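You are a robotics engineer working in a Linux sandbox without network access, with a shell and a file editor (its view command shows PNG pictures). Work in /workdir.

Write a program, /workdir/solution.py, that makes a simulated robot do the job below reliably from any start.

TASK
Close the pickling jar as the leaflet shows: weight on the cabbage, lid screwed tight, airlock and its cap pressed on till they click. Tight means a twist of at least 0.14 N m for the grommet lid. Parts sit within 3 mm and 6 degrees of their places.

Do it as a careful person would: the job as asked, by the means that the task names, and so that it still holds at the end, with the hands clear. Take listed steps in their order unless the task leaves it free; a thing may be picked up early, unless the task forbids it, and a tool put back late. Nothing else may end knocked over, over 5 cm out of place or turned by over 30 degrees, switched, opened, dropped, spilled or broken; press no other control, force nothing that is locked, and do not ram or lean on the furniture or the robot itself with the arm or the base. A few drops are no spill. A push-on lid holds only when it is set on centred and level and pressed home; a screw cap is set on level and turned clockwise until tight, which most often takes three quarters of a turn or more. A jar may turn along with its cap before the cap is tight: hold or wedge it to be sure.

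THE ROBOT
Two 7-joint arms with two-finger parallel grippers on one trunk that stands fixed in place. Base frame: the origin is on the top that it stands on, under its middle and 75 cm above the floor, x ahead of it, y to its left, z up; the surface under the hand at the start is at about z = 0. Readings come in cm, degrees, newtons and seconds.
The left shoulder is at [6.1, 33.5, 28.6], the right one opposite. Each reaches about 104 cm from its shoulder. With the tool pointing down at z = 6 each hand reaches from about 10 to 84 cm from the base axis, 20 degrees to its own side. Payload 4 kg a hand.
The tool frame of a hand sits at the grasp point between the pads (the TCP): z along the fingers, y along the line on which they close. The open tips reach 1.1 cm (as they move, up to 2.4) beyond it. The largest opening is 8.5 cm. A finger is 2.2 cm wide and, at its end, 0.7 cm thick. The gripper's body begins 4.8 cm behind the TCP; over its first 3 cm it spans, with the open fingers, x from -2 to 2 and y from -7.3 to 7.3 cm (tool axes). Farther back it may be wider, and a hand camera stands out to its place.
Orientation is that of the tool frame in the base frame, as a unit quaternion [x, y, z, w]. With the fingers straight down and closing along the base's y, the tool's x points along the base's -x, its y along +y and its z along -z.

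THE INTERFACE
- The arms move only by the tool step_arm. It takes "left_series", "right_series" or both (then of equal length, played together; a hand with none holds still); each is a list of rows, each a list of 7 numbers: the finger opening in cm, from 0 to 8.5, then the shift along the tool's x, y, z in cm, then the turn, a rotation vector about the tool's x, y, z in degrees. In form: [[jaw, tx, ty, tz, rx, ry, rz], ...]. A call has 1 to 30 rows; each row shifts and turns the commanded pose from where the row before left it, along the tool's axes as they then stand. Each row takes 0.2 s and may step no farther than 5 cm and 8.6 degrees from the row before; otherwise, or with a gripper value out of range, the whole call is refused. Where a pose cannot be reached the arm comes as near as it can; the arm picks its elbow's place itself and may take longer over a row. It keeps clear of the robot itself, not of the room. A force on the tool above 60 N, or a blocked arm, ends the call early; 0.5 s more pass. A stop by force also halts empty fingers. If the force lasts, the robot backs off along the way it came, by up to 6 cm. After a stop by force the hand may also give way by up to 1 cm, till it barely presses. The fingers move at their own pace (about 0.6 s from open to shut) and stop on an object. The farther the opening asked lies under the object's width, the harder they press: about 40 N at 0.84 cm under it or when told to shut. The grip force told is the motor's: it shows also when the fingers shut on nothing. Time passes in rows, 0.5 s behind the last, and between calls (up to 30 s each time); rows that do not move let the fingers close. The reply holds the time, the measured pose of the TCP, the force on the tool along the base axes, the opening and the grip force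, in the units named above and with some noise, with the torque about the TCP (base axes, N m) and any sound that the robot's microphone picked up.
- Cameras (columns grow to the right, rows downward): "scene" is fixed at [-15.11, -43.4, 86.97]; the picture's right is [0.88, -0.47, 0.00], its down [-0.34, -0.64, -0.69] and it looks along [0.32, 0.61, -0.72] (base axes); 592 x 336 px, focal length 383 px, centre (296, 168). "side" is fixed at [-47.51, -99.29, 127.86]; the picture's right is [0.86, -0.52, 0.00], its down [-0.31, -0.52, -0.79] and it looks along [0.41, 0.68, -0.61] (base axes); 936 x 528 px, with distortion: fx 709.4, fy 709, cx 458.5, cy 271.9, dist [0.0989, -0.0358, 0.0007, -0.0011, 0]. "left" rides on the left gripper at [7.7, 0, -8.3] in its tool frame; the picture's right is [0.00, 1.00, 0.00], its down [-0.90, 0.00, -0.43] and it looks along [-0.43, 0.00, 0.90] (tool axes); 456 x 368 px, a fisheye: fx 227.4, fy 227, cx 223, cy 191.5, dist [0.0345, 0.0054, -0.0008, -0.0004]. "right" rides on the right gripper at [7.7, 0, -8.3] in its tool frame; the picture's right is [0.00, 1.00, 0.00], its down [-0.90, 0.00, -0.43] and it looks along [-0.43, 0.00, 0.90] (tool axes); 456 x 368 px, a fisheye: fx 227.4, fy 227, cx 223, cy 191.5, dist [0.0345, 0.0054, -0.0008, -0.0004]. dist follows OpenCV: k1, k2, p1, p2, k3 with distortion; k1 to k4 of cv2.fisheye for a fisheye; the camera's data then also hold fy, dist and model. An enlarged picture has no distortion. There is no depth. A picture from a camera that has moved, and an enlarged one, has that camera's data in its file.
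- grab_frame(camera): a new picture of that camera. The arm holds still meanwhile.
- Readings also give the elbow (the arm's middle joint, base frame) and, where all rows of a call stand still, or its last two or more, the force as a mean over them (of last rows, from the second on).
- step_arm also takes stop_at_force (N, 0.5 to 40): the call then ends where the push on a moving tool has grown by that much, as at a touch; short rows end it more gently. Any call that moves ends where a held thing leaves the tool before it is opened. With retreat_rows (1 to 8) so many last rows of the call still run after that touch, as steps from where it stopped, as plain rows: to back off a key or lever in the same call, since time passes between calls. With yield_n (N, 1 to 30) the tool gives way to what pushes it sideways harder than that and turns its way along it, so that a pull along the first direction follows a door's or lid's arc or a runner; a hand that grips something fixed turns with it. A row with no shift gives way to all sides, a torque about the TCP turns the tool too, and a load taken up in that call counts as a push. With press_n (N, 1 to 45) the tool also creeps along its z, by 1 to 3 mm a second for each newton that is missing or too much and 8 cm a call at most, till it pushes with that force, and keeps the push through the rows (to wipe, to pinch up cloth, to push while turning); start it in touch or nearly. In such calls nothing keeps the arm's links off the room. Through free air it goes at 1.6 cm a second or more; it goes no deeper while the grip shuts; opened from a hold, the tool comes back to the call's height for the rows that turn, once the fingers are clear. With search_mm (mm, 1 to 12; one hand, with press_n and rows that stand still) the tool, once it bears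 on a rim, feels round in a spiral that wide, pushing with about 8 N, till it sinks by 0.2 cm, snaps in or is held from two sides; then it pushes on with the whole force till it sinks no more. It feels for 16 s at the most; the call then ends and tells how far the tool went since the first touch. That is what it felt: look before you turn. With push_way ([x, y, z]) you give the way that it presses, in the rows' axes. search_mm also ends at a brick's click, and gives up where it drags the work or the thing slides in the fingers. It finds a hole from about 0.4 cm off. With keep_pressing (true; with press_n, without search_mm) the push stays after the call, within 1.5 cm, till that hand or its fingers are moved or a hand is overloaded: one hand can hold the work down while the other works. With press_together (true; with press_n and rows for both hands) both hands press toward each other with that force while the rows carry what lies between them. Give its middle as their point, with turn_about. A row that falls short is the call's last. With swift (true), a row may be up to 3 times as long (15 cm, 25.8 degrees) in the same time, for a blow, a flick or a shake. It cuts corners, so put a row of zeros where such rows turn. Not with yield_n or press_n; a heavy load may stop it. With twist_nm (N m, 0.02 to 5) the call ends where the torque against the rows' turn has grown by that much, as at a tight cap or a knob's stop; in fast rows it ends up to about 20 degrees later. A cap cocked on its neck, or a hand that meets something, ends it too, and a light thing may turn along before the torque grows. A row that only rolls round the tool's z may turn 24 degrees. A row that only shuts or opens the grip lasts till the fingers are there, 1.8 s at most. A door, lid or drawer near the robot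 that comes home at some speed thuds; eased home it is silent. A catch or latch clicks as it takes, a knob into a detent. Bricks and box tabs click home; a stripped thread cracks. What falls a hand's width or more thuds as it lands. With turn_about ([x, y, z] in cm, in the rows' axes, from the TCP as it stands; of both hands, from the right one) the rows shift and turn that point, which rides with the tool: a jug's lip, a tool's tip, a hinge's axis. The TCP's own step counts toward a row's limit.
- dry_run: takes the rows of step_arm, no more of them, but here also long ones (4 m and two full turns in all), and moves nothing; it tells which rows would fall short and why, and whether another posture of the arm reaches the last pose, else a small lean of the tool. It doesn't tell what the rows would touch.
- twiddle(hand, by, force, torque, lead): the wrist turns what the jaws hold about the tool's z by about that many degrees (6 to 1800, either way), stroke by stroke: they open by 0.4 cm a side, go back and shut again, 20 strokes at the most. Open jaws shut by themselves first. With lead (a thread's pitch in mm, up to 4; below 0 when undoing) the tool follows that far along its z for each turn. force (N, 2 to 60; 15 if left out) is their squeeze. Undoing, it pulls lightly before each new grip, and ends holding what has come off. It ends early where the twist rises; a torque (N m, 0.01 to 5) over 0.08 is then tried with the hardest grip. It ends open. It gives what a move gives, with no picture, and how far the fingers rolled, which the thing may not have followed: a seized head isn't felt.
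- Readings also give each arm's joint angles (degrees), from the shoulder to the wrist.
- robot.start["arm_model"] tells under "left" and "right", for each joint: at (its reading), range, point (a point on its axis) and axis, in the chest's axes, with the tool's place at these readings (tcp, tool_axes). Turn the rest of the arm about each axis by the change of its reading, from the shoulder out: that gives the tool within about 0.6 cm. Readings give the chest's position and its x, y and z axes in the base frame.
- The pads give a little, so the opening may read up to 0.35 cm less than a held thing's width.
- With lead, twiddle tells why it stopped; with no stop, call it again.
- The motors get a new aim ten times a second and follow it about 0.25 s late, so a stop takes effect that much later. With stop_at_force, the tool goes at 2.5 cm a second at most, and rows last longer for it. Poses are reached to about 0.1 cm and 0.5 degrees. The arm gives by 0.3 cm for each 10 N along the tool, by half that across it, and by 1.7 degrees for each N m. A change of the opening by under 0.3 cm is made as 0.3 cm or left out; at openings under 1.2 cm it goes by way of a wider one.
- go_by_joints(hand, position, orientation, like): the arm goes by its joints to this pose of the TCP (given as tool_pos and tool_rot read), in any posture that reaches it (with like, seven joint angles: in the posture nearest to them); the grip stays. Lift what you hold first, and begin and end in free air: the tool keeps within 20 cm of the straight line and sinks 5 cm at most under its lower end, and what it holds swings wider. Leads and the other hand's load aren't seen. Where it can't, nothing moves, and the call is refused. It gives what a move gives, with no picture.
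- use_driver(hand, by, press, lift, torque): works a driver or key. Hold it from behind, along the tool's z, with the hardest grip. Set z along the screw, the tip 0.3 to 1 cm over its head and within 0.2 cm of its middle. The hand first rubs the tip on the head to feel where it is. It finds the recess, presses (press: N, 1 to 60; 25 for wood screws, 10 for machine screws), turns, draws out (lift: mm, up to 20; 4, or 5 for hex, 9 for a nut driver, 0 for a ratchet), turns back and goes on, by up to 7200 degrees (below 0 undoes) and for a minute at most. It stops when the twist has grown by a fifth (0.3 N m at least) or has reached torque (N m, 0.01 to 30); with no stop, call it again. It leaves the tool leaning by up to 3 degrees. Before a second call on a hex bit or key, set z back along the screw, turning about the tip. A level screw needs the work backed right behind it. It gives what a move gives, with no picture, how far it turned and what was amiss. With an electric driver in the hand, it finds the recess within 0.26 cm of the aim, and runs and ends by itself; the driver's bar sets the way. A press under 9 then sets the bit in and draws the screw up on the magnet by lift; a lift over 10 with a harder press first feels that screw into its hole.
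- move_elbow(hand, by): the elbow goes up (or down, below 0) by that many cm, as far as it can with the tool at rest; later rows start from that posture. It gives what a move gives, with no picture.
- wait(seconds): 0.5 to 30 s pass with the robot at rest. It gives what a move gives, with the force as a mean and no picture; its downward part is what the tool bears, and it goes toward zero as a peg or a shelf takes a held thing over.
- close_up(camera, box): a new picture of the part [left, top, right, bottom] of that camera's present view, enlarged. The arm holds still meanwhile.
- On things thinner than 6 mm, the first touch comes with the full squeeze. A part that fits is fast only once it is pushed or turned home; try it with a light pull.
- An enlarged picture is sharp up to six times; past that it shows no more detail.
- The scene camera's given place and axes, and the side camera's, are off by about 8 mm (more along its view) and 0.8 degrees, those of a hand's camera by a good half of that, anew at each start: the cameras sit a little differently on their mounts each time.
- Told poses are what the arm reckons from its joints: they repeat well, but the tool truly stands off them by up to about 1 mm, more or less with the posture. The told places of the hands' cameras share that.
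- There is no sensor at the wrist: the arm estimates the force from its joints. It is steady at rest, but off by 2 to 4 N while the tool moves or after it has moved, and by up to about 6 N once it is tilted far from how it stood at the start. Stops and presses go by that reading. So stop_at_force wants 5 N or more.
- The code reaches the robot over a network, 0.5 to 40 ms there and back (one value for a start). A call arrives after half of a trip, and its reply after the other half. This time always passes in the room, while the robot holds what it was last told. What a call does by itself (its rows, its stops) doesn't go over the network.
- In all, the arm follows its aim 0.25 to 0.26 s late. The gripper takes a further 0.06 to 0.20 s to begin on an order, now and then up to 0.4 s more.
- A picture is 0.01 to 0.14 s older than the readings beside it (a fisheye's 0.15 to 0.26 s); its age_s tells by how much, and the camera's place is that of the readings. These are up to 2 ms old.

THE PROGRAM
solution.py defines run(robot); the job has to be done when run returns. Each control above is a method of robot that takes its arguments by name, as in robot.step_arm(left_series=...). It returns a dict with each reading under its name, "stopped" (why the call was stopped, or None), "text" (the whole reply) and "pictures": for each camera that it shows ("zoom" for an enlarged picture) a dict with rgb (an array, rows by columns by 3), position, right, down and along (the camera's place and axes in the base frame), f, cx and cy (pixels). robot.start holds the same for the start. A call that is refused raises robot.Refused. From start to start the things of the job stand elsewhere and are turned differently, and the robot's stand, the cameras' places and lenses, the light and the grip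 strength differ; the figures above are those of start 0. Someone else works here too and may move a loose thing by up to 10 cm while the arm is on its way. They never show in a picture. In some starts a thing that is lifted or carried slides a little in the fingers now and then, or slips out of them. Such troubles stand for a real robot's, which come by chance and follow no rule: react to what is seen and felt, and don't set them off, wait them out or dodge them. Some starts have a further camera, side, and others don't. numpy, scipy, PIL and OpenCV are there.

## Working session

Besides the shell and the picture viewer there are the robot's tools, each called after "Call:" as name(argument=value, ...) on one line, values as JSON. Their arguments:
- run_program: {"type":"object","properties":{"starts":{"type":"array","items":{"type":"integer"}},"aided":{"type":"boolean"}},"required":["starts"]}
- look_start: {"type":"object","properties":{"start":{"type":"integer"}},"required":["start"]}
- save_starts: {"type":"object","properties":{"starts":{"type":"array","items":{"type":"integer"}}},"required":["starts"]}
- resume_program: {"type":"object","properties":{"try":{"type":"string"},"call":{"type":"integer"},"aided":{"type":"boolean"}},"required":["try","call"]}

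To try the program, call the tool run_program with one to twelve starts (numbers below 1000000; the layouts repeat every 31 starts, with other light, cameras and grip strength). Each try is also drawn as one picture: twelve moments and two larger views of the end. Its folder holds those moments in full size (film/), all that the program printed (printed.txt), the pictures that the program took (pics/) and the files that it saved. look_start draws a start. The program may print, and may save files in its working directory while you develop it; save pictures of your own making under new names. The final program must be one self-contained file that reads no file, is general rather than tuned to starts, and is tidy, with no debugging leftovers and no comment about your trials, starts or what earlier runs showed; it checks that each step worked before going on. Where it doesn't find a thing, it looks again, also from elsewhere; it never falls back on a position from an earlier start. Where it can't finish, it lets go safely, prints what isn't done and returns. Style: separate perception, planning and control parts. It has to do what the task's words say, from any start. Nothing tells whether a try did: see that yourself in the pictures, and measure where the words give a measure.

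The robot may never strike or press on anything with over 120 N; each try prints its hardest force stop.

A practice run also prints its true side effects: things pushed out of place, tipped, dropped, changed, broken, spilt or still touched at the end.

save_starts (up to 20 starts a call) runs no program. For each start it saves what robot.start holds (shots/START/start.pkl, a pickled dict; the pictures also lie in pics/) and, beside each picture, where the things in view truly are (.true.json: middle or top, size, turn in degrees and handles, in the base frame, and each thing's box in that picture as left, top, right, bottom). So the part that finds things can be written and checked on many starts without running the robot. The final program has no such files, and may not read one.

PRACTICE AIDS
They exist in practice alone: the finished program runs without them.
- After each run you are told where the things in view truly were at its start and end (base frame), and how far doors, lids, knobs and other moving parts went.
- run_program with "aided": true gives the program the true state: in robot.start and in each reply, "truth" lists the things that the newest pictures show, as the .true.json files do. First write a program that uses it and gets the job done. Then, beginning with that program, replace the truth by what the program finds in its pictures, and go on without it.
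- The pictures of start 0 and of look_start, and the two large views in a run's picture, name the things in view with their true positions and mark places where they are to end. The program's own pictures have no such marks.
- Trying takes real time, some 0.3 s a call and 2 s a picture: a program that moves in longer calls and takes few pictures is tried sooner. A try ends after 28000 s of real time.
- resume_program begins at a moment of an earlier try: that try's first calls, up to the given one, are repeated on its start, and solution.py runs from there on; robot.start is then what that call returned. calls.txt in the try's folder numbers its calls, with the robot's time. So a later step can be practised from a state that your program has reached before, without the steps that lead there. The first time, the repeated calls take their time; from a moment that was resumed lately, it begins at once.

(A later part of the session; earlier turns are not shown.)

```bash
cd /workdir; wc -l src/*.py; cat build.sh
```

```text
   131 src/a_geo.py
   186 src/b_parts.py
   468 src/c_see.py
   515 src/d_plan.py
    37 src/dev_data.py
    10 src/dev_drop.py
    73 src/dev_log.py
    19 src/dev_res.py
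    26 src/dev_x1.py
    16 src/dev_x2.py
    15 src/dev_x3.py
    14 src/dev_x4.py
   197 src/e_ctl.py
   571 src/f_job.py
  2278 total
#!/bin/sh
cd /workdir; cat src/a_geo.py src/b_parts.py src/c_see.py src/d_plan.py src/e_ctl.py src/f_job.py > solution.py
for x in "$@"; do cat src/dev_$x.py >> solution.py; done
python3 -c "import ast;ast.parse(open('/workdir/solution.py').read())"
```

```bash
cd /workdir; cat src/f_job.py
```

```text
# ======================================================================================
# The job
# ======================================================================================

ATTEMPTS = 12
AWKWARD = 8.5           # from this cost on, a part is first moved into the open
CALIBRATION_VIEWS = ((-135, 0, 20), (-45, -20, 34), (45, 0, 20), (135, 15, 30), (90, -35, 20), (0, -15, 24), (-90, 10, 26))
LOOKOUTS = ((3, 0), (3, 20), (3, -20), (-3, 32), (-3, -32), (12, 10), (12, -10), (-9, 12), (-9, -12))   # over the board
LID_PRESS = 20          # keeps the jar from turning along with its lid
OFF_CENTRE = (0.18, 0.22, 0.25)     # how far a loose part may lie beside the middle, at each look
TIGHT = 0.3             # the twist that counts as tight, with room for the error of the reading


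class Job:
    """The leaflet's steps, each of them checked and tried again where it fails."""

    def __init__(self, robot):
        self.robot = robot
        self.bench = Bench()
        self.places = self.bench.places
        self.planner = Planner(self.bench)
        self.right, self.left = (Hand(robot, side, self.planner) for side in ("right", "left"))
        self.hands = {hand.arm: hand for hand in (self.right, self.left)}
        self.arms = [(self.right.arm, 0.0), (self.left.arm, 1.5)]
        self.seated = set()     # parts that stand in their places on the jar
        self.clicked = set()
        self.witness = None     # the hand that last saw where the lid stands on the jar

    # ---- looking ----

    def other(self, hand):
        return self.left if hand is self.right else self.right

    def claim(self, hand):
        """Give a hand the room over the bench."""
        self.other(hand).park()

    def hover(self, hand, x, y):
        """An overview from high above a spot."""
        self.claim(hand)
        hand.rise(TRAVEL_HEIGHT + 4)
        if not (hand.go_high((x, y, 42)) or hand.go_home() and hand.go_high((x, y, 42))):
            raise Trouble("the hand cannot get above the bench")
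        return hand.eye.overview()

    def find_board(self):
        found = []
        for y in (-17, -45, 10, -31, -3):
            view = self.hover(self.right, 29, y)
            found.append((*find_board(view), view))
            if found[-1][0] > 0.85:
                break
        score, self.bench.board, view = max(found, key=lambda entry: entry[0])
        if score < 0.55:
            raise Trouble("the board is not to be seen")
        return view

    def forget(self, part):
        self.places.pop(part, None)
        self.seated.discard(part)
        self.clicked.discard(part)

    def note(self, part, fit):
        """Take a measurement in, and judge by it whether the part is seated."""
        if part is not JAR and JAR in self.places and part.sits(fit.place, self.places[JAR]):
            self.seated.add(part)
        else:
            self.forget(part)
        self.places[part] = fit.place

    def survey(self, parts, spots=LOOKOUTS):
        """Look for parts on the bench from one spot after the other; returns those that were not found."""
        for part in parts:
            self.forget(part)
        for across, along in spots:
            if parts:
                x, y, _ = self.bench.board.outer((across, along, 0))
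                view = self.hover(self.right, x, min(y, 12))
                for part in parts:
                    fit = self.right.eye.search(view, part)
                    if fit:
                        self.note(part, fit)
                parts = [part for part in parts if part not in self.places]
        return parts

    def find_all(self, parts, spots=LOOKOUTS):
        missing = self.survey(parts, spots)
        if missing:
            raise Trouble("not to be seen: " + ", ".join(part.name for part in missing))

    def find_on_jar(self, part):
        """Look for a part on the jar; True if the views from two sides agree on it."""
        fits, seat = [], self.places[JAR].raised(part.seat)
        self.places[part] = seat
        try:
            for azimuths in ((45, 90, 135), (225, 270, 315)):
                self.inspect(self.right, part, azimuths)
                fits.append(self.right.eye.on_jar(part, seat))
        finally:
            self.forget(part)
        if all(fit.shows(part) for fit in fits) and norm(fits[0].place.foot - fits[1].place.foot) < 0.8:
            self.note(part, max(fits, key=lambda fit: fit.score))
        return part in self.places

    def approach(self, hand, part, choices, distance=22.0):
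        """Bring the camera to where it sees a part well; False if there is no such place."""
        route = self.planner.viewpoint(hand.arm, part, choices, hand.width, hand.load, distance)
        return route is not None and hand.enter(route)

    def inspect(self, hand, part, azimuths=range(0, 360, 45)):
        """Look at a part from any handy side."""
        self.claim(hand)
        choices = [(abs(tilt) / 15, tool_axes(azimuth, tilt)) for azimuth in azimuths for tilt in (0, -20, 20)]
        if not (self.approach(hand, part, choices) or self.approach(hand, part, choices, 32.0)):
            raise Trouble(f"there is no view of the {part.name}")

    def sight(self, hand, part):
        """Measure a part anew from where the hand is; if it is gone, look round for it."""
        old = self.places[part]
        if part is LID and part in self.seated:
            return self.sight_lid(hand)
        if old.foot[2] > self.places[JAR].at(WEIGHT.seat / 2)[2]:
            fit = hand.eye.on_jar(part, old)
        else:
            fit = hand.eye.resting(part, part.middle(old), 1.5)
            fit = fit if fit.shows(part) else hand.eye.search(hand.eye.overview(), part)
        if not (fit and fit.shows(part)):
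            self.forget(part)
            raise Trouble(f"the {part.name} is not where it was")
        self.note(part, fit)
        if part is JAR:
            self.shift_jar(fit.place.foot)

    def sight_lid(self, hand):
        """Measure where the jar stands by the lid on it."""
        fit = hand.eye.near(LID, self.places[LID], 0.05)
        if not fit.shows(LID):
            fit = hand.eye.near(LID, self.places[LID], 0.05, reach=11.0)
        if not fit.shows(LID):
            raise Trouble("the lid on the jar is not to be seen")
        self.witness = hand
        self.shift_jar(fit.place.foot)

    def confirm_jar(self, hand):
        """See, past a load that hangs over it, that the jar is still there."""
        expected = self.places[self.landmark]
        fit = hand.eye.near(self.landmark, expected, 0.05, reach=0.5)
        if fit.view and (fit.quality < 0.4 or norm(fit.place.foot - expected.foot) > 0.5):
            raise Trouble("the jar is not where it was seen")
        if fit.sure and self.landmark is LID:
            self.shift_jar(fit.place.foot)

    @property
    def landmark(self):
        """The part that shows best where the jar stands."""
        return LID if LID in self.seated else JAR

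    def shift_jar(self, spot):
        for part in (JAR, *self.seated):
            self.places[part] = Place(np.array([*spot[:2], self.places[part].foot[2]]), UP)

    def sight_load(self, hand):
        """Measure the part in the fingers; returns how far it has shifted."""
        load, fit = hand.load, hand.eye.held()
        if not fit.sure:
            return 0.0
        hand.load = replace(load, place=fit.place.seen_from(hand.pose))
        return norm(hand.load.place.foot - load.place.foot)

    def calibrate(self, hand):
        """Learn how a hand's camera sits, from views of the lid from several sides."""
        mount, sightings, misses = hand.eye.mount, [], np.ones(1)
        place = self.places[LID]
        height, slack = LID.middle(place)[2], 0.2
        if place.tilt < 3 and LID not in self.seated:
            height, slack = self.bench.floor(place.foot) + LID.height / 2, 0.02
        facing = np.degrees(np.arctan2(*(hand.arm.shoulder - place.foot)[1::-1]))
        for azimuth, tilt, distance in CALIBRATION_VIEWS:
            choices = [(abs(a) / 40 + abs(b) / 15, tool_axes(facing + azimuth + a, tilt + b))
                       for a in (0, 30, -30, 60, -60) for b in (0, 15, -15)]
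            if self.approach(hand, LID, choices, distance):
                fit = hand.eye.near(LID, place, 3, 0.7 if place.tilt < 3 else 5)
                if not fit.shows(LID):
                    break
                sightings.append((fit.view.told, fit.view.camera.inner(LID.middle(fit.place))))
                if len(sightings) >= 5:
                    misses = mount.calibrate(sightings, height, slack)
                    if misses.max() < 0.12:
                        break
        mount.known = misses.max() < 0.4
        if not mount.known:
            mount.error = np.zeros(6)
            self.sight(hand, LID)
            raise Trouble(f"the views of the {hand.side} camera do not agree")

    def ready(self, hand):
        self.claim(hand)
        if not hand.eye.mount.known:
            self.calibrate(hand)

    def prepare(self):
        """Find the board and the parts, and measure them with a camera whose seat is known."""
        view = self.find_board()
        self.find_all(PARTS)
        self.ready(self.right)
        self.bench.board = find_board(view)[1]
        self.find_all(PARTS)
        self.inspect(self.right, JAR)
        self.sight(self.right, JAR)

    # ---- taking and bringing ----

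    def come_by(self, route, part):
        """Go to the first pose of a route, with a last look at a part on the way; False if the arm cannot."""
        hand, old = self.hands[route.arm], self.places[part]
        choices = [(0, route.poses[0].axes)]
        viewing = self.planner.viewpoint(hand.arm, part, choices, hand.width, hand.load, 19.0, route.poses)
        on_the_way = viewing is not None and hand.enter(viewing)
        if not on_the_way:
            if hand.load and hand.tries == 1 and hand is self.witness:   # no detour with a load for a second look
                return hand.enter(route)
            self.inspect(hand, part)
        self.sight(hand, part)
        new = self.places[part]
        shift = norm(part.middle(new) - part.middle(old))
        if shift > (0.8 if part is self.landmark else 0.3) or angle(new.axis, old.axis) > (4 if new.tilt < 150 else 10):
            raise Trouble(f"the {part.name} is not quite where it was seen")
        if part is JAR and shift < 0.3:     # the earlier view, from above, was the sharper one
            self.shift_jar(old.foot)
        if on_the_way:
            hand.move(*viewing.poses[1:3])
        return on_the_way or hand.enter(route)

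    def reached(self, ways):
        """Come near a part with the fingers open, by one way after the other that the arm can follow.

        Gives the hand, the grasp and the pose at which to close the fingers.
        """
        for grasp, route in ways:
            hand, part = self.hands[route.arm], grasp.part
            self.ready(hand)
            hand.rise()
            hand.set_jaw(grasp.opening)
            old = self.places[part]
            if self.come_by(route, self.landmark if part in self.seated else part):
                new, middle = self.places[part], part.middle(old)
                start, pose = (pose.turned(align(old.axis, new.axis), middle).shifted(part.middle(new) - middle)
                               for pose in route.poses[:2])
                hand.move(start)
                hand.way_out = start
                yield hand, grasp, pose

    def take(self, ways):
        """Pick a part up; returns the hand, or None if the arms can follow none of the ways."""
        for hand, grasp, pose in self.reached(ways):
            if hand.feel(pose, 0.5):
                raise Trouble(f"the fingers met something on the way to the {grasp.part.name}")
            hand.grip(grasp)
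            del self.places[grasp.part]
            hand.carry_in()
            return hand
        return None

    def hand_over(self, giver):
        """Pass a lid that lay upside down to the other hand, which takes it by the knob; returns that hand."""
        taker, grasp = self.other(giver), Grasp(LID, LID.holds[0], 0)
        taker.set_jaw(OPEN)
        give, take = (next((route for route in self.planner.meetings(hand.arm, load, 4, hand is giver) if hand.enter(route)), None)
                      for hand, load in ((giver, giver.load), (taker, grasp.load())))
        if give is None or take is None:
            raise Trouble("the hands cannot meet")
        giver.move(give.poses[1])
        giver.way_out, taker.way_out = give.poses[0], take.poses[0]
        taker.feel(take.poses[1], 0.5)
        taker.grip(grasp)
        giver.release(1.5)
        giver.back_out()
        taker.back_out()
        giver.park()
        return taker

    def put_down(self, hand):
        """Set the held part on a free spot of the board."""
        part = hand.load.part
        if part is LID and hand.load.place.axis[2] > 0:
            hand = self.hand_over(hand)
        route = next((route for route in self.planner.set_downs(hand.arm, hand.load, 3) if hand.enter(route)), None)
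        if route is None:
            raise Trouble(f"there is no room to put the {part.name} down")
        hand.way_out, pose = route.poses
        hand.feel(pose.shifted(-0.3 * UP), 0.15)
        self.places[part] = hand.load_place
        hand.release(1.5)
        self.inspect(hand, part)
        self.sight(hand, part)

    def rake(self, part):
        """Draw a part out of a tight corner with a fingertip."""
        for opening, route in self.planner.rakes(self.arms, part):
            hand = self.hands[route.arm]
            self.ready(hand)
            hand.rise()
            hand.set_jaw(opening)
            if self.come_by(route, part):
                hand.way_out, start, end, _ = route.poses
                if not hand.feel(start, 0.5):
                    hand.feel(end, 0.4)
                    shift = hand.pose.origin - start.origin
                    hand.way_out = hand.way_out.shifted(shift)
                    self.places[part] = Place(self.places[part].foot + shift, self.places[part].axis)
                hand.back_out()
                return True
        return False

    def fetch(self, part):
        """The hand that holds a part so that it can be brought to the jar."""
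        for hand in self.hands.values():
            if hand.load and hand.load.part is part and hand.tries < 2 and self.planner.deliveries(hand.arm, hand.load):
                return hand
            if hand.load:
                self.put_down(hand)
        for count in range(4):
            direct = self.planner.to_the_jar(self.arms, part)
            if count == 0 and direct and direct[0][1].cost > AWKWARD:
                hand = self.take(self.planner.into_the_open(self.arms, part))
                if hand:
                    self.put_down(hand)
                    continue
            hand = self.take(direct)
            if hand and self.sight_load(hand) < 0.7:
                return hand
            hand = hand or self.take(self.planner.into_the_open(self.arms, part))
            if hand:
                self.put_down(hand)
                continue
            raked = self.rake(part)
            self.inspect(self.right, part)
            self.sight(self.right, part)
            if not raked:
                break
        raise Trouble(f"the {part.name} is out of the fingers' reach")

    def bring(self, hand):
        """Carry the held part over the jar and line it up; returns the tool's pose at the end of its way down."""
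        part = hand.load.part
        hand.tries += 1
        for route in self.planner.deliveries(hand.arm, hand.load, 3):
            hover, end = (hand.load.place.carried_by(pose).foot[2] - self.places[JAR].foot[2] for pose in route.poses)
            if not self.come_by(route, self.landmark):
                continue
            for _ in range(3):
                hand.move(hand.load.pose_near(self.places[JAR].raised(hover), route.poses[0]))
                shift = self.sight_load(hand)
                if shift > 1.0:
                    raise Trouble(f"the {part.name} has slid in the fingers")
                if shift < 0.3:
                    break
            self.confirm_jar(hand)
            hand.way_out = hand.load.pose_near(self.places[JAR].raised(hover), route.poses[0])
            hand.move(hand.way_out.shifted(-1.5 * UP))
            return hand.way_out.shifted((end - hover) * UP)
        raise Trouble(f"the arm cannot bring the {part.name} to the jar")

    def standing_off(self, hand):
        """How far the held part is above its seat."""
        return hand.load_place.foot[2] - self.places[JAR].at(hand.load.part.seat)[2]

    def let_go(self, hand, above=0.0, clearance=1.0):
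        part = hand.load.part
        self.seated.add(part)
        self.places[part] = self.places[JAR].raised(part.seat + above)
        hand.release(clearance)
        hand.back_out()

    def set_on(self, part, highest):
        """Lower a part until it bears on the jar no higher than this above its seat; returns the hand."""
        hand = self.fetch(part)
        pose = self.bring(hand)
        hand.clicked = False
        met = hand.feel(pose.shifted(-0.7 * UP), 0.15)
        if self.standing_off(hand) > highest:
            hand.press(10, hand.still(3), search_mm=1 + 2 * hand.tries)
        if not met or self.standing_off(hand) > highest:
            raise Trouble(f"the {part.name} did not come to sit in its place")
        return hand

    def check(self, hand, part):
        """See that a part sits where it should; if it does not, it counts as loose again."""
        self.inspect(hand, part)
        if part is not LID:
            self.sight(hand, self.landmark)
        fit = hand.eye.on_jar(part, self.places[part])
        if fit.shows(part):
            self.note(part, fit)
        else:
            self.forget(part)
        if part not in self.seated:
            raise Trouble(f"the {part.name} does not sit in its place")
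        if part is LID:
            self.witness = hand
            self.shift_jar(fit.place.foot)

    # ---- the steps ----

    def off_centre(self, part):
        return (part.middle(self.places[part]) - self.places[JAR].foot) * [1, 1, 0]

    def centre(self, part):
        """Take a part by its knob, lift it a little and set it down in the middle; returns the hand."""
        offset = self.off_centre(part)
        self.shift_jar(self.places[JAR].foot)
        for hand, grasp, pose in self.reached(self.planner.regrips(self.arms, part, offset)):
            along = unit(np.cross(pose.axes[:, 1], UP))
            half = along * (offset @ along) / 2     # across that line, the closing fingers centre it
            hand.move(hand.way_out.shifted(half))
            if part is BELL:    # the fingers come down on the cup's rim, and close until they fit into it
                hand.feel(pose.shifted(half - 0.3 * UP), 0.15)
                pose = pose.shifted((hand.pose.origin[2] - 0.35 - pose.origin[2]) * UP)
                hand.set_jaw(grasp.span + 0.5)
            hand.feel(pose.shifted(half), 0.2)
            hand.grip(grasp)
            for shift in (0.3 * UP + half, 0.3 * UP - half, 0.05 * UP - half):
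                hand.feel(pose.shifted(shift), 0.2)
            self.let_go(hand, clearance=0.6)
            return hand
        raise Trouble(f"no hand can reach the {part.name} in its place")

    def lay_in(self, part):
        """Lower a part to its seat, or as near as the fingers can go, let it go and see that it lies in the middle."""
        hand = self.right
        if part not in self.seated:
            hand = self.fetch(part)
            pose = self.bring(hand)
            if hand.feel(pose, 0.3) and hand.pose.origin[2] > pose.origin[2] + 0.6:
                raise Trouble(f"the {part.name} caught on the way in")
            self.let_go(hand)
        for allowed in OFF_CENTRE:
            self.check(hand, part)
            if norm(self.off_centre(part)) < allowed:
                return
            hand = self.centre(part)
        raise Trouble(f"the {part.name} does not stay in the middle")

    def stroke(self, hand, grasp, start):
        """One clockwise turn of the lid; returns the twist that the lid bore at its end."""
        lid = self.places[LID]
        if hand.feel(start, 0.3):
            raise Trouble("the fingers met something on the way to the lid")
        hand.way_out = None
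        hand.grip(grasp)
        hand.press(LID_PRESS, hand.still(5))
        if not hand.twist(lid.foot, grasp.sweep - 6, LID_PRESS, twist_nm=0.45):
            hand.twist(lid.foot, 6, LID_PRESS)
        held = hand.reading("torque")[2]
        turned = angle(hand.pose.axes[:, 1], start.axes[:, 1])
        self.places[LID] = lid.raised(max(-THREAD_PITCH * turned / 360, self.places[JAR].at(LID.seat)[2] - lid.foot[2]))
        hand.release(grasp.opening - grasp.hold.width)
        twist = held - hand.reading("torque")[2]
        if twist < TIGHT:
            start = start.shifted(0.5 * UP)
            hand.move(*(start.turned(turn(-left * UP), lid.foot) for left in np.linspace(turned, 0, 1 + int(np.ceil(turned / 8)))))
        return twist

    def tighten_lid(self):
        for hand, grasp, pose in self.reached(self.planner.from_above(self.arms, LID, LID.holds[0], (150, 90, 45))):
            for _ in range(0, 1000, grasp.sweep):
                if self.stroke(hand, grasp, grasp.load().pose_near(self.places[LID], pose)) >= TIGHT:
                    hand.move(hand.pose.shifted(3.5 * UP))
                    self.places[LID] = self.places[JAR].raised(LID.seat)
                    return self.check(hand, LID)
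            raise Trouble("the lid does not get tight")
        raise Trouble("no hand can turn the lid")

    def screw_on(self):
        hand = self.right
        if LID not in self.seated:
            hand = self.set_on(LID, THREAD_RISE + 0.3)
            self.let_go(hand, THREAD_RISE)
        self.check(hand, LID)
        self.tighten_lid()

    def press_until_click(self, hand, forces):
        height = hand.pose.origin[2]
        for force in forces:
            if not hand.clicked and hand.pose.origin[2] > height - 0.6:
                hand.press(force, hand.still(6))
        return hand.clicked

    def press_home(self, part):
        """Press on a part from above with the fingertips, which bear more than a grip does."""
        for hand, _, pose in self.reached(self.planner.from_above(self.arms, part, part.crown)):
            hand.clicked = False
            if hand.feel(pose.shifted(-0.8 * UP), 0.2) and self.press_until_click(hand, (20, 30, 38, 45, 45)):
                self.clicked.add(part)
                return self.check(hand, part)
            break
        raise Trouble(f"the {part.name} does not click")

    def click_on(self, part):
        """Set a part on and press it home, harder and harder until it clicks."""
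        hand = self.right
        if part not in self.seated:
            hand = self.set_on(part, 0.5)
            if self.press_until_click(hand, (12, 18, 24)):
                self.clicked.add(part)
            self.let_go(hand)
        self.check(hand, part)
        if part not in self.clicked:
            self.press_home(part)

    def withdraw(self):
        """Take the hands up and away from the jar."""
        for hand in self.hands.values():
            if hand.load and hand.load.part in self.seated:
                hand.release(1.0)
            if not hand.parked:
                hand.rise()

    def recover(self):
        """Get the hands clear, and look for what has gone missing."""
        self.withdraw()
        held = [hand.load.part for hand in self.hands.values() if hand.load]
        missing = [part for part in PARTS if part not in self.places and part not in held]
        if missing and self.right.eye.mount.known:
            loose = {part: place for part, place in self.places.items() if part not in (JAR, *self.seated)}
            lost = self.survey([part for part in PARTS if part in missing or part in loose], LOOKOUTS[:1])
            self.places.update((part, loose[part]) for part in lost if part in loose)
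            lost = [part for part in lost if part in missing]
            self.find_all([part for part in lost if JAR in lost or not self.find_on_jar(part)], LOOKOUTS[1:])
            if CAP in missing and CAP not in self.seated and BELL in self.seated:   # it may have hit the bell
                self.lay_in(BELL)

    def attempt(self, step, recover):
        """Try a step until it works, in other ways as the failures add up; False if it never does."""
        for count in range(ATTEMPTS):
            self.planner.variety = max(0, count - 1) * 1.5
            try:
                if count:
                    recover()
                step()
                return True
            except (Trouble, self.robot.Refused) as trouble:
                print(f"Trouble: {trouble}")
        return False

    def leave(self):
        """Put down what is still held, and take the hands away."""
        self.withdraw()
        for hand in self.hands.values():
            if hand.load:
                self.put_down(hand)
                hand.rise()

    def do(self):
        steps = [("find the parts", self.prepare),
                 ("put the weight on the cabbage", partial(self.lay_in, WEIGHT)),
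                 ("screw the lid on tight", self.screw_on),
                 ("press the airlock cup on", partial(self.click_on, CUP)),
                 ("put the float bell in", partial(self.lay_in, BELL)),
                 ("press the vent cap on", partial(self.click_on, CAP))]
        try:
            while steps and self.attempt(steps[0][1], self.recover):
                steps.pop(0)
        finally:
            self.attempt(self.leave, self.withdraw)
            print("Not done: " + "; ".join(name for name, _ in steps) if steps else "The jar is closed.")


def run(robot):
    Job(robot).do()
```

```bash
cd /workdir; cat src/e_ctl.py; cat src/dev_x4.py src/dev_res.py
```

```text
# ======================================================================================
# Control
# ======================================================================================

class Trouble(Exception):
    """A step did not go as it should."""


class Hand:
    """Moves one arm and its gripper, and reads what they feel."""

    def __init__(self, robot, side, planner):
        self.robot, self.side, self.planner = robot, side, planner
        self.arm = Arm(robot.start, side)
        self.eye = Eye(robot, self, planner.bench)
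        self.reply = robot.start
        self.jaw = OPEN
        self.load = None
        self.tries = 0          # how often the load has been brought to the jar in this grip
        self.settled = True
        self.parked = False
        self.pushing = False
        self.clicked = False
        self.way_out = None

    def reading(self, name):
        return np.array(self.reply[f"{self.side}_{name}"], float)

    @property
    def pose(self):
        return Pose(self.reading("tool_pos"), Rotation.from_quat(self.reading("tool_rot")).as_matrix())

    @property
    def width(self):
        return float(self.reading("gripper_width"))

    @property
    def load_place(self):
        return self.load.place.carried_by(self.pose)

    def call(self, control, **arguments):
        """Use one of the robot's controls, and note what was heard and whether the load is still there."""
        self.reply, self.settled = control(**arguments), False
        self.arm.joints = self.reading("joint angles")
        sounds = " ".join(line for line in self.reply["text"].splitlines() if line.startswith("heard"))
        self.clicked |= "snap" in sounds or "click" in sounds
        if self.load and self.width < self.load.width - 0.45:
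            part, self.load = self.load.part, None
            raise Trouble(f"the {part.name} is no longer in the fingers")
        return not self.reply["stopped"]

    def rest(self):
        """Let the arm settle, unless it has done so since it last moved."""
        if not self.settled:
            self.call(self.robot.wait, seconds=0.5)
            self.settled = True

    def run_rows(self, rows, **options):
        """Play rows; True if they ran to their end."""
        return all(self.call(self.robot.step_arm, **{f"{self.side}_series": rows[first:first + 30]}, **options)
                   for first in range(0, len(rows), 30))

    def rows(self, goals, length=4.0, degrees=8.0):
        rows, pose = [], self.pose
        for goal in goals:
            for step in pose.steps_to(goal, length, degrees):
                shift, roll = pose.inner(step.origin), turn_vector(pose.axes.T @ step.axes)
                rows.append([self.jaw, *map(float, shift), *map(float, roll)])
                pose = step
        return rows

    def still(self, count):
        return [[self.jaw, 0, 0, 0, 0, 0, 0]] * count

    def can_follow(self, goals):
        answer = self.robot.dry_run(**{f"{self.side}_series": self.rows(goals, 100.0, 30.0)[:30]})
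        return not answer.get(f"{self.side} hand would fall short")

    def move(self, *goals, length=3.0):
        """Go through poses in free air."""
        if not self.run_rows(self.rows(goals, length)) or norm(self.pose.origin - goals[-1].origin) > 0.6:
            self.rest()
            raise Trouble(f"the {self.side} hand did not get where it was sent")

    def feel(self, goal, length, force=6.0):
        """Go slowly toward a pose; True if something was met on the way."""
        for _ in range(4):
            before = self.pose.origin
            if self.run_rows(self.rows([goal], length), stop_at_force=force):
                return norm(self.pose.origin - goal.origin) > 0.5
            if norm(self.pose.origin - before) < 0.15:
                break
        return True

    def set_jaw(self, width):
        if abs(width - self.jaw) > 0.01:
            self.jaw = float(width)
            self.run_rows(self.still(2))

    def grip(self, grasp):
        """Close on a part; the opening tells whether it is there."""
        load = grasp.load()
        self.set_jaw(max(load.width - 1.0, 0))
        if not load.width - 0.4 < self.width < grasp.span + 0.4:
            self.release(2.0)
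            raise Trouble(f"the fingers did not close on the {load.part.name}")
        self.load, self.tries = load, 0

    def press(self, force, rows, **options):
        """Push straight down with a force while the rows play."""
        self.pushing = True
        return self.run_rows(rows, press_n=force, push_way=(-UP @ self.pose.axes).tolist(), **options)

    def ease(self):
        """Take the push off, so that the hand does not sink when it lets go."""
        if self.pushing:
            self.press(3, self.still(12))
            self.pushing = False

    def release(self, clearance):
        self.ease()
        width, self.load = self.width, None
        self.set_jaw(min(width + clearance, OPEN))

    def twist(self, pivot, degrees, force, **options):
        """Turn clockwise about the upright through a point while pressing down; True if it ran to its end."""
        turns = np.linspace(0, -degrees, 1 + int(np.ceil(degrees / 5)))[1:]
        rows = self.rows([self.pose.turned(turn(step * UP), pivot) for step in turns])
        return self.press(force, rows + self.still(2 if degrees < 10 else 0), **options)

    def back_out(self):
        """Take any push off, and go back the way the hand came in."""
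        self.ease()
        way_out, self.way_out = self.way_out, None
        if way_out:
            self.run_rows(self.rows([way_out], 1.5))

    def rise(self, height=TRAVEL_HEIGHT):
        self.back_out()
        for _ in range(2):
            missing = height - lowest_point(self.pose, self.width, self.load)
            if missing < 0.7 or self.run_rows(self.rows(self.arm.climb(self.pose, missing))):
                break

    def carry_in(self):
        """Lift a load just clear, and keep it low while it leaves the rim of the board."""
        for lifted in (self.pose.steps_to(self.way_out, 2.5, 8.0)[0], self.way_out):
            self.move(lifted)
            goal = self.planner.way_in(self.arm, self.pose, self.width, self.load)
            if goal:
                self.way_out = None
                return self.move(goal)

    def can_swing(self, joints):
        return self.planner.swing_is_clear(self.arm, joints, self.width, self.load)

    def swing(self, joints, splits=2):
        """Go by the joints to a posture in free air, in shorter legs if the robot refuses a long one."""
        self.parked = False
        pose, halfway = self.arm.forward(joints)[0], (self.arm.joints + joints) / 2
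        try:
            return self.call(self.robot.go_by_joints, hand=self.side, position=pose.origin.tolist(),
                             orientation=Rotation.from_matrix(pose.axes).as_quat().tolist(), like=joints.tolist())
        except self.robot.Refused:
            return splits > 0 and self.can_swing(joints) and self.swing(halfway, splits - 1) and self.swing(joints, splits - 1)

    def go_high(self, position):
        followed = self.arm.follow([Pose(np.array(position, float), tool_axes(0, 0))])
        return followed is not None and self.swing(followed[1][0])

    def go_home(self):
        return self.go_high((32, 0.7 * self.arm.shoulder[1], 45))

    def park(self):
        """Stand by, high up and to the arm's own side."""
        if not self.parked:
            spot = (22, 2 * self.arm.shoulder[1], 50)
            self.rise(TRAVEL_HEIGHT + 8)
            self.parked = self.go_high(spot) or (self.go_home() and self.go_high(spot))

    def enter(self, route):
        """Travel to the first pose of a route; False if the arm cannot get there or cannot follow it.

        A load goes low and on straight lines where that is possible.
        """
        self.back_out()
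        crossings = self.planner.crossings(route, self.pose, self.width, self.load) if self.load else []
        way = next((poses for poses in crossings if self.can_follow(poses + route.poses[1:])), None)
        if way is None:
            self.rise()
            way = route.lead
            arrived = self.can_swing(route.joints) and self.swing(route.joints) or self.go_home() and self.swing(route.joints)
            if not (arrived and self.can_follow(way + route.poses[1:])):
                return False
        self.move(*way)
        return True

def _run(robot):
    c=robot.start['clock'];start,name,call=min([(342.1,(93,'041_start93',203)),(192.2,(94,'041_start94',116)),(245.9,(81,'041_start81',143))],key=lambda e:abs(e[0]-c))[1]
    J=resumed(robot.r,start,name,call)
    for h in J.hands.values(): h.load=None;h.jaw=round(h.width,1)
    J.places.pop(LID,None)
    J.recover()
    print(J.attempt(J.screw_on,J.recover))
def _peek(s,tag):
    a=s.robot.grab_frame(camera=s.side);_log('PEEK',tag,[(t['centre'],t.get('tilt')) for t in a.get('truth',[]) if 'lid' in t['name']],s.load and s.load_place.tilt)
    cv2.imwrite('peek%03d.jpg'%_S['n'],a['pictures'][s.side]['rgb'][...,::-1])
_wrap(Hand,'release',lambda s,r,t,*a:_peek(s,'after') if s.width<3 else 0,lambda s,*a:_peek(s,'before') if s.width<1 else 0)
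Job.tighten_lid=lambda s:0
ATTEMPTS=4

# ---- resume harness: rebuild a Job from a logged fit entry
def resumed(robot,start,runname,call):
    import pickle
    now=robot.start;ERR=pickle.load(open('/workdir/v/err.pkl','rb'))
    class R:
        Refused=robot.Refused
        def __getattr__(s,n): return getattr(robot,n)
    R.start={**pickle.load(open(f'/workdir/shots/{start}/start.pkl','rb')),**{k:v for k,v in now.items() if k!='pictures'}}
    J=Job(_R(R()));_S['job']=J;BY={p.name:p for p in PARTS}
    es=[e for e in pickle.load(open(f'/workdir/runs/{runname}/fits.pkl','rb')) if e['n']<=call];e=es[-1]
    J.bench.board=Pose(*e['board']);J.places.update({BY[n]:Place(*q) for n,q in e['places'].items()});J.seated.update(BY[n] for n in e['seated'])
    for h in (J.right,J.left):
        h.jaw=round(h.width,1) if h.width<8.4 else OPEN;h.arm.joints=h.reading('joint angles');mine=[x for x in es if x['side']==h.side and x['known']]
        if mine: h.eye.mount.error=ERR.get((runname.replace('_start','s'),h.side),mine[-1]['error']);h.eye.mount.known=True
        h.parked=h.side!=e['side']
    if e['load']:
        h=J.right if e['side']=='right' else J.left;l=e['load'];h.load=Load(BY[l[0]],Place(l[1],l[2]),l[3]);h.jaw=max(l[3]-1,0)
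    return J
```

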